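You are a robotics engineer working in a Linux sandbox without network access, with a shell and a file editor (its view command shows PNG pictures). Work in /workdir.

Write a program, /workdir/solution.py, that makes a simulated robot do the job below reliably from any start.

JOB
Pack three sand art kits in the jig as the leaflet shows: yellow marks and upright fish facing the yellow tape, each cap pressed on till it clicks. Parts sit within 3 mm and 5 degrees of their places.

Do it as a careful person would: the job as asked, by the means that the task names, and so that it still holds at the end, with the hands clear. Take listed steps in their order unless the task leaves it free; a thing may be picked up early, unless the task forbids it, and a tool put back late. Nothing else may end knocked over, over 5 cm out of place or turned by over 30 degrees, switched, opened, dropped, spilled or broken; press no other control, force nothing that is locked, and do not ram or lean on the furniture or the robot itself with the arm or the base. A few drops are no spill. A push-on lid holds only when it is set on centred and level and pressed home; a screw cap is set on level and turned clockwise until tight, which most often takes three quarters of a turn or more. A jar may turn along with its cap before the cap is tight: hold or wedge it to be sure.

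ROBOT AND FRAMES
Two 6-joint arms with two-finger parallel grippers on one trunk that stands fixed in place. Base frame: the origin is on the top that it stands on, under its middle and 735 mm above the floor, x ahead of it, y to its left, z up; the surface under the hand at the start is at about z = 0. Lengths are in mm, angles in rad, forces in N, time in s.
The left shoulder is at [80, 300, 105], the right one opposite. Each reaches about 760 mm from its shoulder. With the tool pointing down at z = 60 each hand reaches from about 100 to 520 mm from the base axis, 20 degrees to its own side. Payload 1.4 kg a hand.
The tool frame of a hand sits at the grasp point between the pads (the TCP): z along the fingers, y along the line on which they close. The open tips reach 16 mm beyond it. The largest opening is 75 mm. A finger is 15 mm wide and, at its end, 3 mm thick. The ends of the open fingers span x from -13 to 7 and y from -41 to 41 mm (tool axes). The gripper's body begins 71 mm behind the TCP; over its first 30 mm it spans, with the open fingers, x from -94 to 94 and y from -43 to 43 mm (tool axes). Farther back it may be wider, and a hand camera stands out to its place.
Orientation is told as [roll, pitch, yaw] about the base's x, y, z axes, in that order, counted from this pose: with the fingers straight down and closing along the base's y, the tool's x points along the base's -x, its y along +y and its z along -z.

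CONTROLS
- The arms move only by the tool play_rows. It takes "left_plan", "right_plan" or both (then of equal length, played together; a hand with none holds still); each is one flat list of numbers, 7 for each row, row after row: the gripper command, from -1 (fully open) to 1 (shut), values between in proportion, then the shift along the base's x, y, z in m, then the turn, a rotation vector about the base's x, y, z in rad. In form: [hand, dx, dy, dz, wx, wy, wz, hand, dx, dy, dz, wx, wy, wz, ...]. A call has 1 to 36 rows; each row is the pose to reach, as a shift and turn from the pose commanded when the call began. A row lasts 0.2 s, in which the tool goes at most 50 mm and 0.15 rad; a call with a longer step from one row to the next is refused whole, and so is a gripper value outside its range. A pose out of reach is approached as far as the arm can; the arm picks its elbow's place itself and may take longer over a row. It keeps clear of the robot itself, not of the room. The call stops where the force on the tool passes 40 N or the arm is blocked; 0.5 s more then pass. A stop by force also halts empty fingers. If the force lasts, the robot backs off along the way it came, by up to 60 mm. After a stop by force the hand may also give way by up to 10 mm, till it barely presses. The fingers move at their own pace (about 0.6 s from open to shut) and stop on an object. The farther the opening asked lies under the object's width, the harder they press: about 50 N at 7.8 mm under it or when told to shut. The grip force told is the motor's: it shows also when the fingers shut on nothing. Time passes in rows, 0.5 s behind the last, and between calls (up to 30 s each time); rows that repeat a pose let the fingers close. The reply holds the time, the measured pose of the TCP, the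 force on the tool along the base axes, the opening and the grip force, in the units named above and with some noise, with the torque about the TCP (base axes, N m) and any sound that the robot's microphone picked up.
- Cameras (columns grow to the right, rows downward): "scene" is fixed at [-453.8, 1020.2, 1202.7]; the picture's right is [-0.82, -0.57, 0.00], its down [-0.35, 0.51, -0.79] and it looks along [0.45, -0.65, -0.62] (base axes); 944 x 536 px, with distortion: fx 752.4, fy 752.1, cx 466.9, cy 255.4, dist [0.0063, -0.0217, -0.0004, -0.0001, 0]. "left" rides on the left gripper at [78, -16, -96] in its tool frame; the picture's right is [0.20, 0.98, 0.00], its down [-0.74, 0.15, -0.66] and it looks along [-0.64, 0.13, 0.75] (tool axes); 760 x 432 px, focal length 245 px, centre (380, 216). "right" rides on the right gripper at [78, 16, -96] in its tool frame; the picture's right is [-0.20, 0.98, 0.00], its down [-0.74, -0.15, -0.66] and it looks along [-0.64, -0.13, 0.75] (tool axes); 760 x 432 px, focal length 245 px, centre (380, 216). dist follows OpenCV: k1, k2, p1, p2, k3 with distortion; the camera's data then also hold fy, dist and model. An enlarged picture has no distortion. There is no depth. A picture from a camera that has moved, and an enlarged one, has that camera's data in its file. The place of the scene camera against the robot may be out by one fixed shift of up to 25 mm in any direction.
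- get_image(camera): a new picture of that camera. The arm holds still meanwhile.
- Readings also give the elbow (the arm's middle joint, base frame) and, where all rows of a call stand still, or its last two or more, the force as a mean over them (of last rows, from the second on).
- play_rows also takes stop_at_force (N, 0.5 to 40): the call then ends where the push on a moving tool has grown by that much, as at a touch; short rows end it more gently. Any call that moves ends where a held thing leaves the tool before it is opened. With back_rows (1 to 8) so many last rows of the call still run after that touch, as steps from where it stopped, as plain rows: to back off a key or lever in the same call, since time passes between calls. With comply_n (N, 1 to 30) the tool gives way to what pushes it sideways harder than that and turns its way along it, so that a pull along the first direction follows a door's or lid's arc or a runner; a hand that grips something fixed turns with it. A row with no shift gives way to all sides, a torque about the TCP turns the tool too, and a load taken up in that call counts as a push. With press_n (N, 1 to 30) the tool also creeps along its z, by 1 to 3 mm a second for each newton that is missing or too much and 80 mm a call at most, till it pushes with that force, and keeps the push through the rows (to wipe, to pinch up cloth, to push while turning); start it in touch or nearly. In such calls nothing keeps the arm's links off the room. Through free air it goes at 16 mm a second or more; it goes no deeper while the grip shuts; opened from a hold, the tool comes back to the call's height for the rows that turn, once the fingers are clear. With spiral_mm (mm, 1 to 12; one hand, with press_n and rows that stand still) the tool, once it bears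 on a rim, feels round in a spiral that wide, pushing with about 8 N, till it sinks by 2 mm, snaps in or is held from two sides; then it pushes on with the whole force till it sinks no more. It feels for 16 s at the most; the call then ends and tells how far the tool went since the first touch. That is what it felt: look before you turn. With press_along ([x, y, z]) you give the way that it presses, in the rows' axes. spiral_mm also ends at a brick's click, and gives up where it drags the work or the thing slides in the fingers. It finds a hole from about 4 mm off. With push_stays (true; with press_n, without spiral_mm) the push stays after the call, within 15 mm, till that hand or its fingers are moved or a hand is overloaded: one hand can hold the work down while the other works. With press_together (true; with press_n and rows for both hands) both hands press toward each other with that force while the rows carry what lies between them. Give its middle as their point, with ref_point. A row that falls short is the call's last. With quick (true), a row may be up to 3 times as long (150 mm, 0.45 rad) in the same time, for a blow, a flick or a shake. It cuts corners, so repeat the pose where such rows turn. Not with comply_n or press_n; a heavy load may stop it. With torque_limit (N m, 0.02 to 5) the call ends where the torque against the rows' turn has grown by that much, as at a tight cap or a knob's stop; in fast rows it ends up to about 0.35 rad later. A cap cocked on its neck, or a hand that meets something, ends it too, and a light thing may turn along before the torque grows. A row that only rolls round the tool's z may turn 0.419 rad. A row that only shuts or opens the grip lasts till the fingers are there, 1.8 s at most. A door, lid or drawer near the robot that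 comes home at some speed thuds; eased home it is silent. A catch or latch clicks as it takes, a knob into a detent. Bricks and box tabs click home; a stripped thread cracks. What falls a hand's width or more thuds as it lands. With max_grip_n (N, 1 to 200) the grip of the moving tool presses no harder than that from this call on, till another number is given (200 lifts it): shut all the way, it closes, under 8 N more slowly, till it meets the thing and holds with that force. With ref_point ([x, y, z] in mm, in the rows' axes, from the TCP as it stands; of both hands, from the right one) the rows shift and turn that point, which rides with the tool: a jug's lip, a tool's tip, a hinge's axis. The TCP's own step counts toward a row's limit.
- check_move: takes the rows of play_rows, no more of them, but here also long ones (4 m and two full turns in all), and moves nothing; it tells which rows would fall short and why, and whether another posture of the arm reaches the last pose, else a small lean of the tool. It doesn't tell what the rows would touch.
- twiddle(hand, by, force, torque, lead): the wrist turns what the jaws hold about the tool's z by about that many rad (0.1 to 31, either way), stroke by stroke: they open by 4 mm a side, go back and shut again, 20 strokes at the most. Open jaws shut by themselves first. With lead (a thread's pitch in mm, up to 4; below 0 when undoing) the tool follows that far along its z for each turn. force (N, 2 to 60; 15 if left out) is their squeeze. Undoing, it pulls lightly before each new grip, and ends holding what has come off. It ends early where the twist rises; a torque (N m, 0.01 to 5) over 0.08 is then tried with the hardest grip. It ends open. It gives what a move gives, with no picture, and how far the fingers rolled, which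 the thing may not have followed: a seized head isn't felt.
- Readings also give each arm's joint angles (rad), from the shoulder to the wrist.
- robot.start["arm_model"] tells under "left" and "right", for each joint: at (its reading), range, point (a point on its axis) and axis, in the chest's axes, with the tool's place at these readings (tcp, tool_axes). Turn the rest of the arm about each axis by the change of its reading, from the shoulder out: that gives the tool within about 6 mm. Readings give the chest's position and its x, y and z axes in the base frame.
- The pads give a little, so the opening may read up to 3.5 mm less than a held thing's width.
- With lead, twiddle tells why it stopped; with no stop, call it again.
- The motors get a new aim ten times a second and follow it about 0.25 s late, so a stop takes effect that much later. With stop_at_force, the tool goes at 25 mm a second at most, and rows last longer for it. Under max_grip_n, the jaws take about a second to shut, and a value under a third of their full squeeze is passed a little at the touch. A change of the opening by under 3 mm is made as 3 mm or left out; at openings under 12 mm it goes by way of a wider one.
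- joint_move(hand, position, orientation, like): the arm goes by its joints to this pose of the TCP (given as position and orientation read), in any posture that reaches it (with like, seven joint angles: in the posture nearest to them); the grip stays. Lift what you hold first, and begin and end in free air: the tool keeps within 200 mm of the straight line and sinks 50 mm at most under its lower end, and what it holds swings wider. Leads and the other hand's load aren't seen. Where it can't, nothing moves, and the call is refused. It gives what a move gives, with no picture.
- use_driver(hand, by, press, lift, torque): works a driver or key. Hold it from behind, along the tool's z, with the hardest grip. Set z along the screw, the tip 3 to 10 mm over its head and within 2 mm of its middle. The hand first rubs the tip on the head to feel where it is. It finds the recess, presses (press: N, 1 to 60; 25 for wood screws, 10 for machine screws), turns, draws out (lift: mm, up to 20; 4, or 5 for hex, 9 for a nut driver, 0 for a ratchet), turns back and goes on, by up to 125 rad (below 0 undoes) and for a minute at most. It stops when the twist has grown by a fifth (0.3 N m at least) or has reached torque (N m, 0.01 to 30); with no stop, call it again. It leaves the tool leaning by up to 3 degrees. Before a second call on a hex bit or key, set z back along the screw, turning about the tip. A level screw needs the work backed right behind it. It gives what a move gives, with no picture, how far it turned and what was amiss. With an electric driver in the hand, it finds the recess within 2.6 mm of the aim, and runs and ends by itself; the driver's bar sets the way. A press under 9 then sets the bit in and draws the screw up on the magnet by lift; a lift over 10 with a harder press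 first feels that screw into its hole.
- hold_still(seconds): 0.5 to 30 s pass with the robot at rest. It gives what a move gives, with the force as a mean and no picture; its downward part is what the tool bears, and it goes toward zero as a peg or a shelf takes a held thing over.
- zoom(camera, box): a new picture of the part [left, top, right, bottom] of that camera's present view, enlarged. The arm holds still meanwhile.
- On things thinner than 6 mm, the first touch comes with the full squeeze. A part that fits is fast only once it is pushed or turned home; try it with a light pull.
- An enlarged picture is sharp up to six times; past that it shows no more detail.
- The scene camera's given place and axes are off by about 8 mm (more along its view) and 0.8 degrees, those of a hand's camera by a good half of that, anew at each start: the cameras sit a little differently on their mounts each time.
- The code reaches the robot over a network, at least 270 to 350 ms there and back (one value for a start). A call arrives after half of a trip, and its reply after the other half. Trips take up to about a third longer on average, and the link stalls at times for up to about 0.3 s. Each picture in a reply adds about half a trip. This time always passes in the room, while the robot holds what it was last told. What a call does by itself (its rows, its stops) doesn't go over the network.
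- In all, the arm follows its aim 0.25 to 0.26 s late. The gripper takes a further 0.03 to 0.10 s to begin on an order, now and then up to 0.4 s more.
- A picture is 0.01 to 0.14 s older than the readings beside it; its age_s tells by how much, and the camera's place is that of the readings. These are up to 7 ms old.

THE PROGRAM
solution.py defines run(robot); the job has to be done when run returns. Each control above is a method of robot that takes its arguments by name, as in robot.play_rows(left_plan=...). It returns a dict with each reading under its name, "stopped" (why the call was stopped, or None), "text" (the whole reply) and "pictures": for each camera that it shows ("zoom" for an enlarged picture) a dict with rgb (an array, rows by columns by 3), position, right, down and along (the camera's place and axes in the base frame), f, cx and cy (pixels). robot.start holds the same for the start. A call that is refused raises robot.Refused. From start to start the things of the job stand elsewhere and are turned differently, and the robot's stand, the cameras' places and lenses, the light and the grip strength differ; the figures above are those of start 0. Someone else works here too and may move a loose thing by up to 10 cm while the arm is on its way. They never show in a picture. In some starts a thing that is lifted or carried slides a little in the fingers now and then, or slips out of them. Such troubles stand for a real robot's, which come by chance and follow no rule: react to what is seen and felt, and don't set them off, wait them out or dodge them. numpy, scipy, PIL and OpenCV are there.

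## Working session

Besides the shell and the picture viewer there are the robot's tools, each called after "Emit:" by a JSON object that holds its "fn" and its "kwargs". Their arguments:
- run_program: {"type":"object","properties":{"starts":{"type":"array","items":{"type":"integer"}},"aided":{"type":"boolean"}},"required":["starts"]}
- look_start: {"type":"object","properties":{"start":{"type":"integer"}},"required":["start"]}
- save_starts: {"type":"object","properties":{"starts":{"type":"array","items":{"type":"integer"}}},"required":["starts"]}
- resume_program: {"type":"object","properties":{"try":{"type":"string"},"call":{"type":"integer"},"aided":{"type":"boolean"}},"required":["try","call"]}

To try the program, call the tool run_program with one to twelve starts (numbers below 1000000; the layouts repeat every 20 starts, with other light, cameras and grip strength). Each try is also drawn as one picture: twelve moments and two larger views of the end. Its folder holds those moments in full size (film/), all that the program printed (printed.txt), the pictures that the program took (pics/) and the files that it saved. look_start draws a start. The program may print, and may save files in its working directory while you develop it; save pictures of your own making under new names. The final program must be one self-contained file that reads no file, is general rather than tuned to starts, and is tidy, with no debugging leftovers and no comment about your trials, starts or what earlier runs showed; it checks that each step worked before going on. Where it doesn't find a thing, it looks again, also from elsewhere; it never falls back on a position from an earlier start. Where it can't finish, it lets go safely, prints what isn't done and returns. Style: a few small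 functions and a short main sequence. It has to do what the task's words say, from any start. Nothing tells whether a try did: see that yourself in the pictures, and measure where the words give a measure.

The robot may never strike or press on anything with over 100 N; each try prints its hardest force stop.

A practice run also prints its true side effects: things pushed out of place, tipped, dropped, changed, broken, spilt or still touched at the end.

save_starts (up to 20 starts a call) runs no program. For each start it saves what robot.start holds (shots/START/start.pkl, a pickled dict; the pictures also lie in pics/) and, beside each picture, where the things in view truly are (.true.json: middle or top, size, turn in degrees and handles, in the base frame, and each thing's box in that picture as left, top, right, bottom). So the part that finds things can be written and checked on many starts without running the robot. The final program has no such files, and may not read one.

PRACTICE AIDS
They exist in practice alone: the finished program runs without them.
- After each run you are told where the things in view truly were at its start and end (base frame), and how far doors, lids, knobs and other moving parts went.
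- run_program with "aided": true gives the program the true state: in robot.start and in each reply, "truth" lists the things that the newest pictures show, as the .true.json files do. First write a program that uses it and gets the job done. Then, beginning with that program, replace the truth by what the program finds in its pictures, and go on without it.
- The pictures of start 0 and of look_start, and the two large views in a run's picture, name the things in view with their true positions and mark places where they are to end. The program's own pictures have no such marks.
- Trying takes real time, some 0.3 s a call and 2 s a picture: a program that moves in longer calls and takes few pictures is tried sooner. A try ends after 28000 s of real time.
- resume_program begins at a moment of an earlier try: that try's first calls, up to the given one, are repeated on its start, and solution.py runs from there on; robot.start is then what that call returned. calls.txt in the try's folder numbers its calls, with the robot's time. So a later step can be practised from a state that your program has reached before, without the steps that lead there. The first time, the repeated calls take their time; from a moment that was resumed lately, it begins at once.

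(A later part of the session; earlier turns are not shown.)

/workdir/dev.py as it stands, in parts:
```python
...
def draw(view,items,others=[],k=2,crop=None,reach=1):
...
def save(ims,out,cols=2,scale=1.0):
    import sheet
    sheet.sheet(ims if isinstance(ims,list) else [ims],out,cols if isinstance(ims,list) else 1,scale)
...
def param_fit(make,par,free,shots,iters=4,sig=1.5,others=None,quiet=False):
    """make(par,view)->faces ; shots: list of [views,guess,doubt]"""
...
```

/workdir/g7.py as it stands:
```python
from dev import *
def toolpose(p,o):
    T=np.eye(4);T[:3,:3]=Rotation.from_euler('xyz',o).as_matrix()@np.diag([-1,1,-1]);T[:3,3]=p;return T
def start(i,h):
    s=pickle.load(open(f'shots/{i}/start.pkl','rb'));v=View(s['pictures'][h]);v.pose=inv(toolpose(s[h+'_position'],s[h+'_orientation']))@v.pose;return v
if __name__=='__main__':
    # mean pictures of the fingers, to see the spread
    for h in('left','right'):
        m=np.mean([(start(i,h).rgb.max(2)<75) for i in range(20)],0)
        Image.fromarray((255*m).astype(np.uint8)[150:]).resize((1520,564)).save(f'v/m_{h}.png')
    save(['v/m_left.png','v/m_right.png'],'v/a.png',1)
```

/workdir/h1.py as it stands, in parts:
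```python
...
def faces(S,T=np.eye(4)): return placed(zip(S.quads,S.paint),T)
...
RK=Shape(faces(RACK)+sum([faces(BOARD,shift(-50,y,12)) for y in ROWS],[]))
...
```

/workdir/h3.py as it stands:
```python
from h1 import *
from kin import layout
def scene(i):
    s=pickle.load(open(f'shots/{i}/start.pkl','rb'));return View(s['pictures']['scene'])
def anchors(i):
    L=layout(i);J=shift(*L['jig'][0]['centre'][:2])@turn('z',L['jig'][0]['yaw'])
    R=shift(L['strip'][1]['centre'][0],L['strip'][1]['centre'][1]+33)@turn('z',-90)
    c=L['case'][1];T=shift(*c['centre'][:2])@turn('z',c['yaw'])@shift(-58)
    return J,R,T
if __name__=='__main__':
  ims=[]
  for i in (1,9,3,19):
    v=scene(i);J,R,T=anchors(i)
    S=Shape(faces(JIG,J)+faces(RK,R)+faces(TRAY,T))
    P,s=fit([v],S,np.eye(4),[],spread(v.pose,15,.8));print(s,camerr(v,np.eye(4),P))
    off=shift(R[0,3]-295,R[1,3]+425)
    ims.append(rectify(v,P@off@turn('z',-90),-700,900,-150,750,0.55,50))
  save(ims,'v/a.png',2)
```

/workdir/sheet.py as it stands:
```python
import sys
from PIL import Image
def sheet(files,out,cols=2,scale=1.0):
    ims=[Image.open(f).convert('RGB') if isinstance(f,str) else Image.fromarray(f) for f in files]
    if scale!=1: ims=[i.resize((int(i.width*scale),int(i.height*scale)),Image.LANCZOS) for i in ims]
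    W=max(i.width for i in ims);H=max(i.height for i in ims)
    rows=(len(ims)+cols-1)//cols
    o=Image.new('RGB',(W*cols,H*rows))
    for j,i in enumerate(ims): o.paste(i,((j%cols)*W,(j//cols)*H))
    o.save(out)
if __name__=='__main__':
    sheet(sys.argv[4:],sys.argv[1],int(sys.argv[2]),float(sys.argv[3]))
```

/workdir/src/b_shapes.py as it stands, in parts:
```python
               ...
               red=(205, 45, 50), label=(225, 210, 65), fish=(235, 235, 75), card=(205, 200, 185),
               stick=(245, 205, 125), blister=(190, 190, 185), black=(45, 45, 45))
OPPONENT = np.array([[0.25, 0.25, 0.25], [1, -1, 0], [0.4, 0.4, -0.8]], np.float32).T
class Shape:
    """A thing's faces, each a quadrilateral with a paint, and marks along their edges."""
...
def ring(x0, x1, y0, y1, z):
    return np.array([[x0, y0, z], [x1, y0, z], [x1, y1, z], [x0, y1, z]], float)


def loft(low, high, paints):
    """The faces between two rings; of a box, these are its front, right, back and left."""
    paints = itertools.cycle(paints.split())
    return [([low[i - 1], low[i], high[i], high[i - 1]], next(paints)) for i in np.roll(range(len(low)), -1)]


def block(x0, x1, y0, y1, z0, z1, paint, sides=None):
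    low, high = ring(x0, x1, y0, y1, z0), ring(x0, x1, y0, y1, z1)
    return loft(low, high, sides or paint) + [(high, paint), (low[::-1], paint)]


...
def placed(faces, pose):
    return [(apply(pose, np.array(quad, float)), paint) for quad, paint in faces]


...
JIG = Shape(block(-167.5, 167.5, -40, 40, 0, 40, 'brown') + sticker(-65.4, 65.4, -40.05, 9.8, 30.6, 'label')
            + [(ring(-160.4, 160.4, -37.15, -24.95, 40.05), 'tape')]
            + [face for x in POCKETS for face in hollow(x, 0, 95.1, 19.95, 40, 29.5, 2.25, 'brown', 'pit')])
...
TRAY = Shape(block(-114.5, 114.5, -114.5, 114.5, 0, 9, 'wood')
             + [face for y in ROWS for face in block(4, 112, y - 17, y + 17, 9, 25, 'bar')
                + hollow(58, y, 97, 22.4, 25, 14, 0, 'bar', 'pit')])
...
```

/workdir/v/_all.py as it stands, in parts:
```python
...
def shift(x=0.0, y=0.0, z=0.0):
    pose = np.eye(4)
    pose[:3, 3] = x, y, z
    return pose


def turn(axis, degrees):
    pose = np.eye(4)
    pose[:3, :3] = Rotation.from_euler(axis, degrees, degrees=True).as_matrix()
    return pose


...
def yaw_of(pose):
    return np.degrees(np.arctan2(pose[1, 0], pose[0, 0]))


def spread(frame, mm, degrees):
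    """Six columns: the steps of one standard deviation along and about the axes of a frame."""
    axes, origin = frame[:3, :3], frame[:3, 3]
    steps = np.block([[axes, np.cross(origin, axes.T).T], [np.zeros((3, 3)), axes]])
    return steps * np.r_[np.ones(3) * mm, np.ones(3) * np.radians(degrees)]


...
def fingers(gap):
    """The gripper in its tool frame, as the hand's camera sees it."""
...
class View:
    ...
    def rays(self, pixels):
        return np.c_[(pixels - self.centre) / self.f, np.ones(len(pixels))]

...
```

View /workdir/v/a.png

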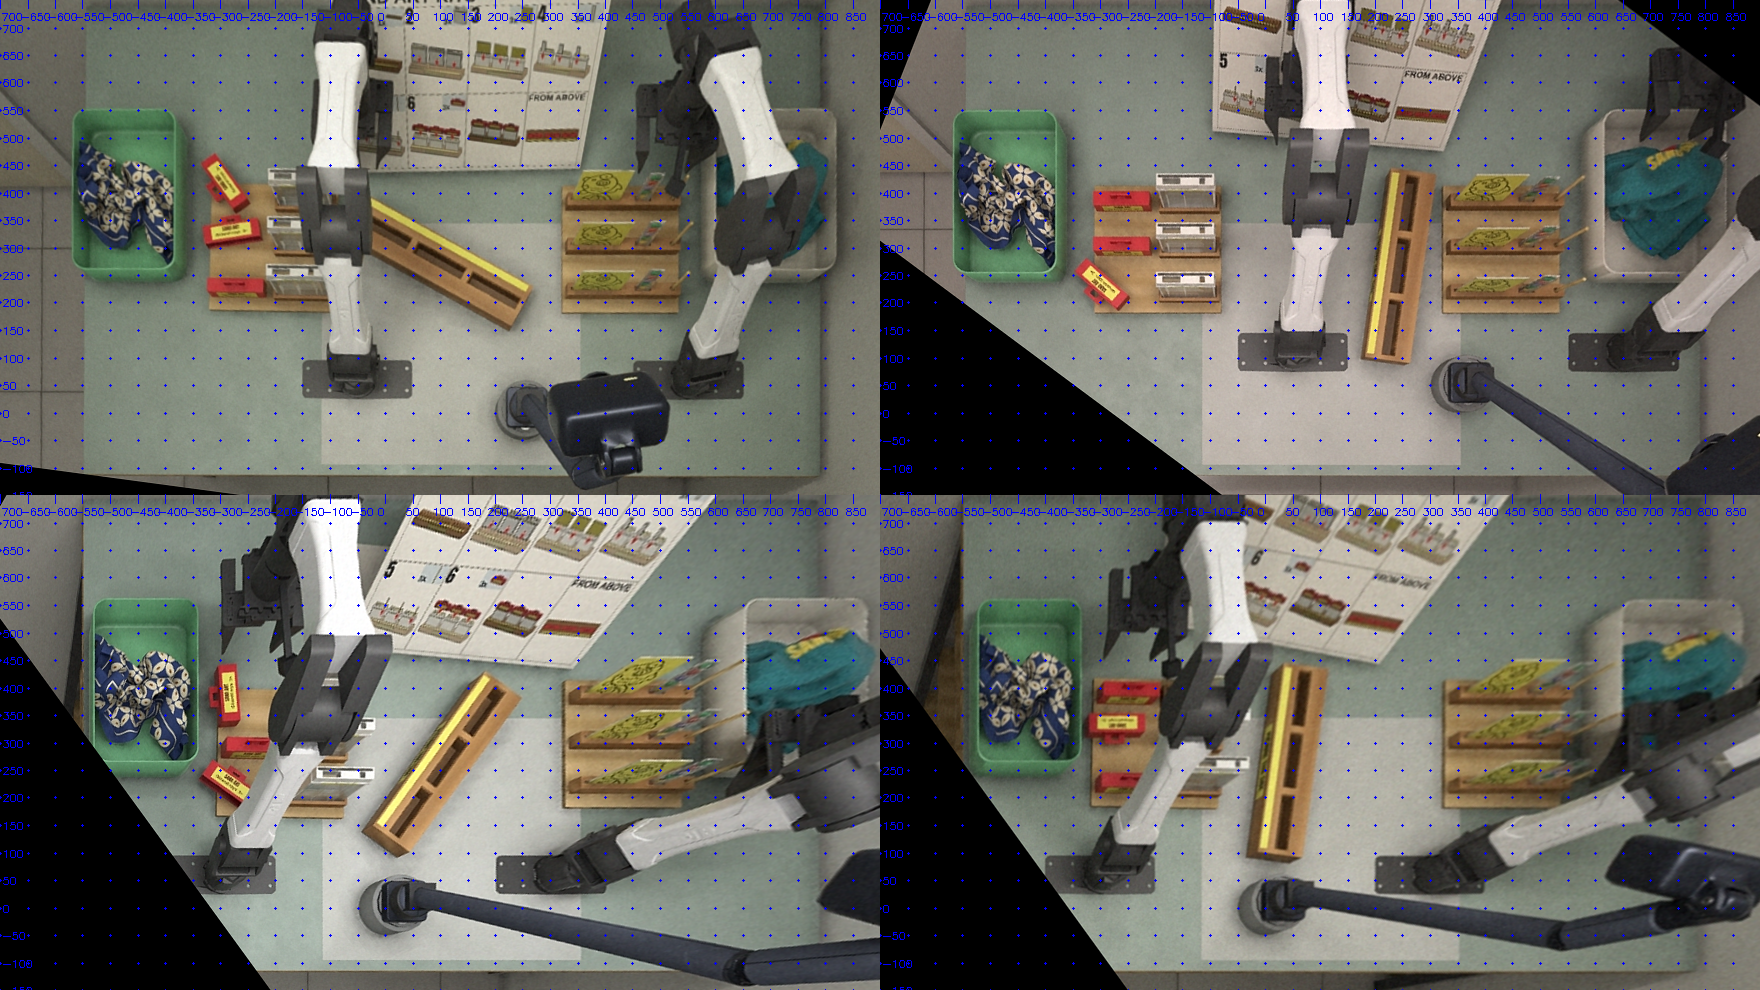

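```bash
cd /workdir; sed -i "s/blister=(190, 190, 185), black=(45, 45, 45))/blister=(190, 190, 185), black=(45, 45, 45),\n               paper=(250, 240, 225), green=(85, 175, 105), grey=(205, 198, 185))/" src/b_shapes.py
cat > h4.py <<'E'
from h3 import *
def leaf(p,v=None): return placed(block(-p['w'],p['w'],0,p['t'],0,p['h'],'paper'),turn('x',-p['a']))
def basket(p,v=None,c='green'):
    low=ring(-p['x0'],p['x0'],-p['y0'],p['y0'],0);top=ring(-p['x1'],p['x1'],-p['y1'],p['y1'],p['h'])
    return loft(low,top,c)+[(top,c)]
V={}
for i in range(20):
    v=scene(i);J,R,T=anchors(i);S=Shape(faces(JIG,J)+faces(RK,R)+faces(TRAY,T))
    P,s=fit([v],S,np.eye(4),[],spread(v.pose,15,.8));v.pose=inv(shift(R[0,3]-295,R[1,3]+425))@inv(P)@v.pose;V[i]=v
def planar(mm,deg): return np.diag([mm,mm,.5,.001,.001,np.radians(deg)])
G={1:(440,-140,-89),9:(495,-115,-95),3:(450,-120,-94),19:(465,-10,-96)}
p=dict(w=210,t=3,h=297,a=25)
sh=[[[V[i]],shift(x,y)@turn('z',a),planar(12,2)] for i,(x,y,a) in G.items()]
q,P=param_fit(leaf,p,['w','h','a'],sh,8,20)
ims=[draw(s[0][0],[(Shape(leaf(q)),x)],k=1) for s,x in zip(sh,P)];print([(x[:3,3],yaw_of(x)) for x in P])
p=dict(x0=85,y0=135,x1=95,y1=148,h=70)
ids=[0,1,3,9,14,16,19,11]
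sh=[[[V[i]],shift(380,450)@turn('z',-90),planar(8,1)] for i in ids]
q2,P2=param_fit(basket,p,list(p),sh,8,20);print([(x[:3,3],yaw_of(x)) for x in P2])
sh3=[[[V[i]],shift(380,-670)@turn('z',-90),planar(8,1)] for i in ids]
p=dict(x0=85,y0=135,x1=100,y1=148,h=85)
q3,P3=param_fit(lambda p,v:basket(p,v,'grey'),p,list(p),sh3,8,20);print([(x[:3,3],yaw_of(x)) for x in P3])
ims+=[draw(sh[k][0][0],[(Shape(basket(q2)),P2[k]),(Shape(basket(q3,0,'grey')),P3[k])],k=1) for k in(2,3)]
save(ims,'v/a.png',2)
E
python3 h4.py
```

```text
w=210.88(0.29) h=302.32(0.66) a=30.10(0.32) rms 0.424080481438663
0 0.48 [-1.22  2.86 -0.3   0.01 -0.02 -0.07]
1 0.53 [ 1.48 -1.46  0.16  0.01  0.01 -0.07]
2 0.51 [-18.37  -2.31  -0.09  -0.01   0.     1.1 ]
3 0.28 [20.89 18.75  0.09 -0.    0.01 -1.3 ]
[(array([ 440.86, -142.21,    0.09]), np.float64(-88.929451740695)), (array([ 493.9 , -113.1 ,   -0.04]), np.float64(-94.9341134153544)), (array([ 453.26, -130.37,   -0.02]), np.float64(-95.1043614660873)), (array([463.97, -10.67,  -0.03]), np.float64(-94.70082420959852))]
x0=85.91(0.56) y0=132.17(0.95) x1=89.36(0.17) y1=148.75(0.30) h=61.70(1.52) rms 0.4608487415057574
0 0.42 [ 9.33 -0.28 -0.03  0.   -0.01  0.16]
1 0.48 [12.79 -2.05 -0.03  0.   -0.    0.12]
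2 0.47 [10.92  0.45 -0.06 -0.   -0.01 -0.05]
3 0.48 [11.53  0.38  0.07  0.02 -0.01 -0.06]
4 0.44 [11.5   2.09  0.1   0.    0.01  0.02]
5 0.42 [ 9.89 -1.25  0.21  0.01  0.01  0.15]
6 0.44 [ 8.3  -3.09  0.09  0.01  0.01  0.27]
7 0.36 [14.02  8.29  0.08  0.01  0.01 -0.29]
[(array([368.9 , 448.02,  -0.11]), np.float64(-90.15514093602197)), (array([368.18, 450.79,  -0.03]), np.float64(-90.11891946776608)), (array([369.15, 450.09,  -0.01]), np.float64(-89.95295963342168)), (array([367.83, 449.78,  -0.26]), np.float64(-89.93708857493752)), (array([368.52, 447.56,   0.07]), np.float64(-90.02100288483177)), (array([369.32, 449.  ,  -0.01]), np.float64(-90.14902135313724)), (array([369.97, 449.52,   0.04]), np.float64(-90.27499810001359)), (array([369.69, 445.44,   0.13]), np.float64(-89.71016770587565))]
x0=102.64(0.91) y0=140.61(0.64) x1=111.38(0.31) y1=146.72(0.34) h=68.42(0.99) rms 0.5906162451251038
0 0.06 [-38.26  -4.9   -0.26  -0.    -0.01   0.49]
1 0.38 [ 8.43 -1.44  0.01  0.01 -0.01  0.18]
2 0.17 [18.79  8.2  -0.29 -0.01 -0.   -0.34]
3 0.37 [19.67  6.5  -0.07 -0.01  0.01 -0.6 ]
4 0.29 [33.43  6.08 -0.02 -0.    0.   -0.74]
5 0.24 [20.45  9.47 -0.12 -0.   -0.   -0.4 ]
6 0.09 [25.63 12.48 -0.03 -0.   -0.01 -0.63]
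7 0.09 [-47.01 -14.53  -0.05   0.    -0.     0.73]
[(array([ 403.55, -672.51,    0.06]), np.float64(-90.49452403915095)), (array([ 369.54, -670.64,    0.04]), np.float64(-90.18008669820136)), (array([ 369.18, -674.5 ,   -0.06]), np.float64(-89.65713946229953)), (array([ 368.17, -672.23,    0.07]), np.float64(-89.40321074236283)), (array([ 368.27, -667.38,   -0.01]), np.float64(-89.2645728937131)), (array([ 370.22, -673.7 ,   -0.03]), np.float64(-89.59711039290501)), (array([ 371.01, -674.75,   -0.05]), np.float64(-89.36955783281147)), (array([ 403.77, -666.02,    0.05]), np.float64(-90.73164740183893))]
```

View /workdir/v/a.png

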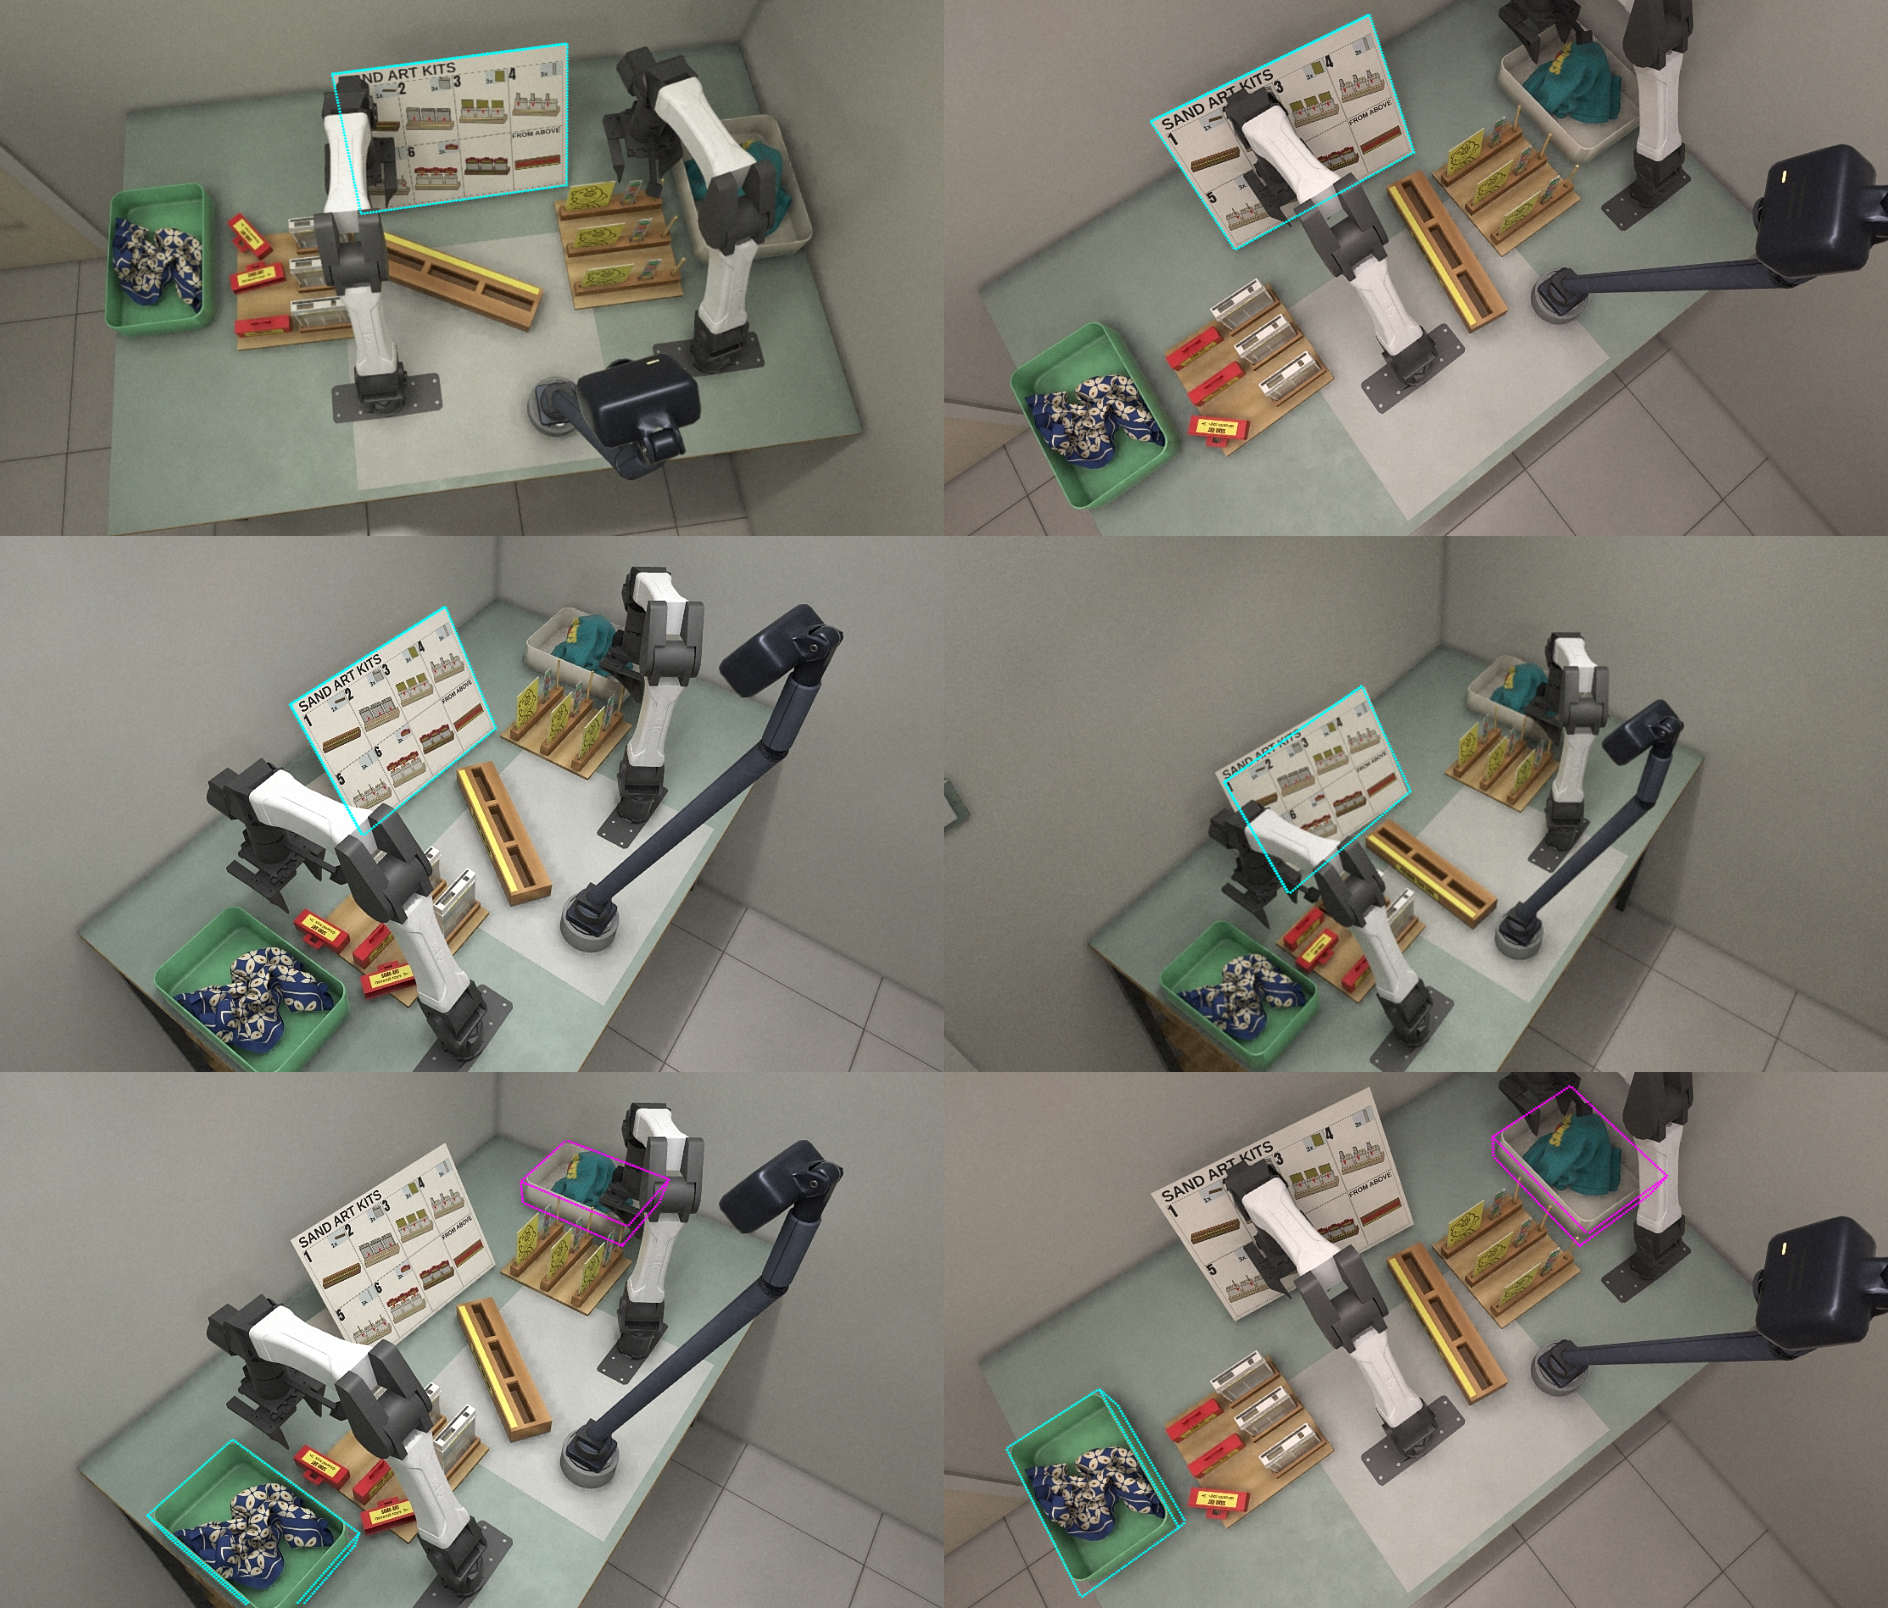

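```bash
cd /workdir; python3 - <<'E'
from g7 import *
# where the gripper's base plate and rail lie, seen from the calibrated camera
v=start(0,'right');P,s=fit([v],fingers(74.9),np.eye(4),[],spread(v.pose,4,.3));C=inv(P)@v.pose
def hit(px,axis,val):
    d=C[:3,:3]@v.rays(np.array([px],float))[0];return C[:3,3]+d*(val-C[axis,3])/d[axis]
for n,px in [('plate lower edge at finger',(180+175/2,150+343/2)),('plate end',(180+400/2,150+328/2)),('rail lower edge',(180+550/2,150+375/2)),('right finger corner',(180+708/2,150+280/2))]:
    print(n,hit(px,0,7.5),hit(px,0,0),hit(px,1,-37.5),hit(px,1,37.5))
E
python3 sheet.py v/a.png 2 1 runs/006_start10/pics/085_right.png runs/006_start10/pics/086_zoom.png runs/006_start10/pics/105_right.png runs/006_start10/pics/106_zoom.png runs/006_start10/pics/060_zoom.png runs/006_start10/pics/122_zoom.png
```

```text
plate lower edge at finger [  7.5  -40.8  -62.54] [  0.   -46.41 -58.48] [ 11.91 -37.5  -64.93] [ 112.24   37.5  -119.27]
plate end [  7.5   -3.08 -64.05] [  0.    -4.64 -60.15] [-158.79  -37.5    22.41] [ 203.58   37.5  -166.01]
rail lower edge [  7.5   17.2  -72.73] [  0.    17.83 -69.77] [ 660.71  -37.5  -331.12] [-234.89   37.5    23.15]
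right finger corner [  7.5   41.86 -61.77] [  0.    45.14 -57.63] [ 189.05  -37.5  -162.11] [ 17.47  37.5  -67.28]
```

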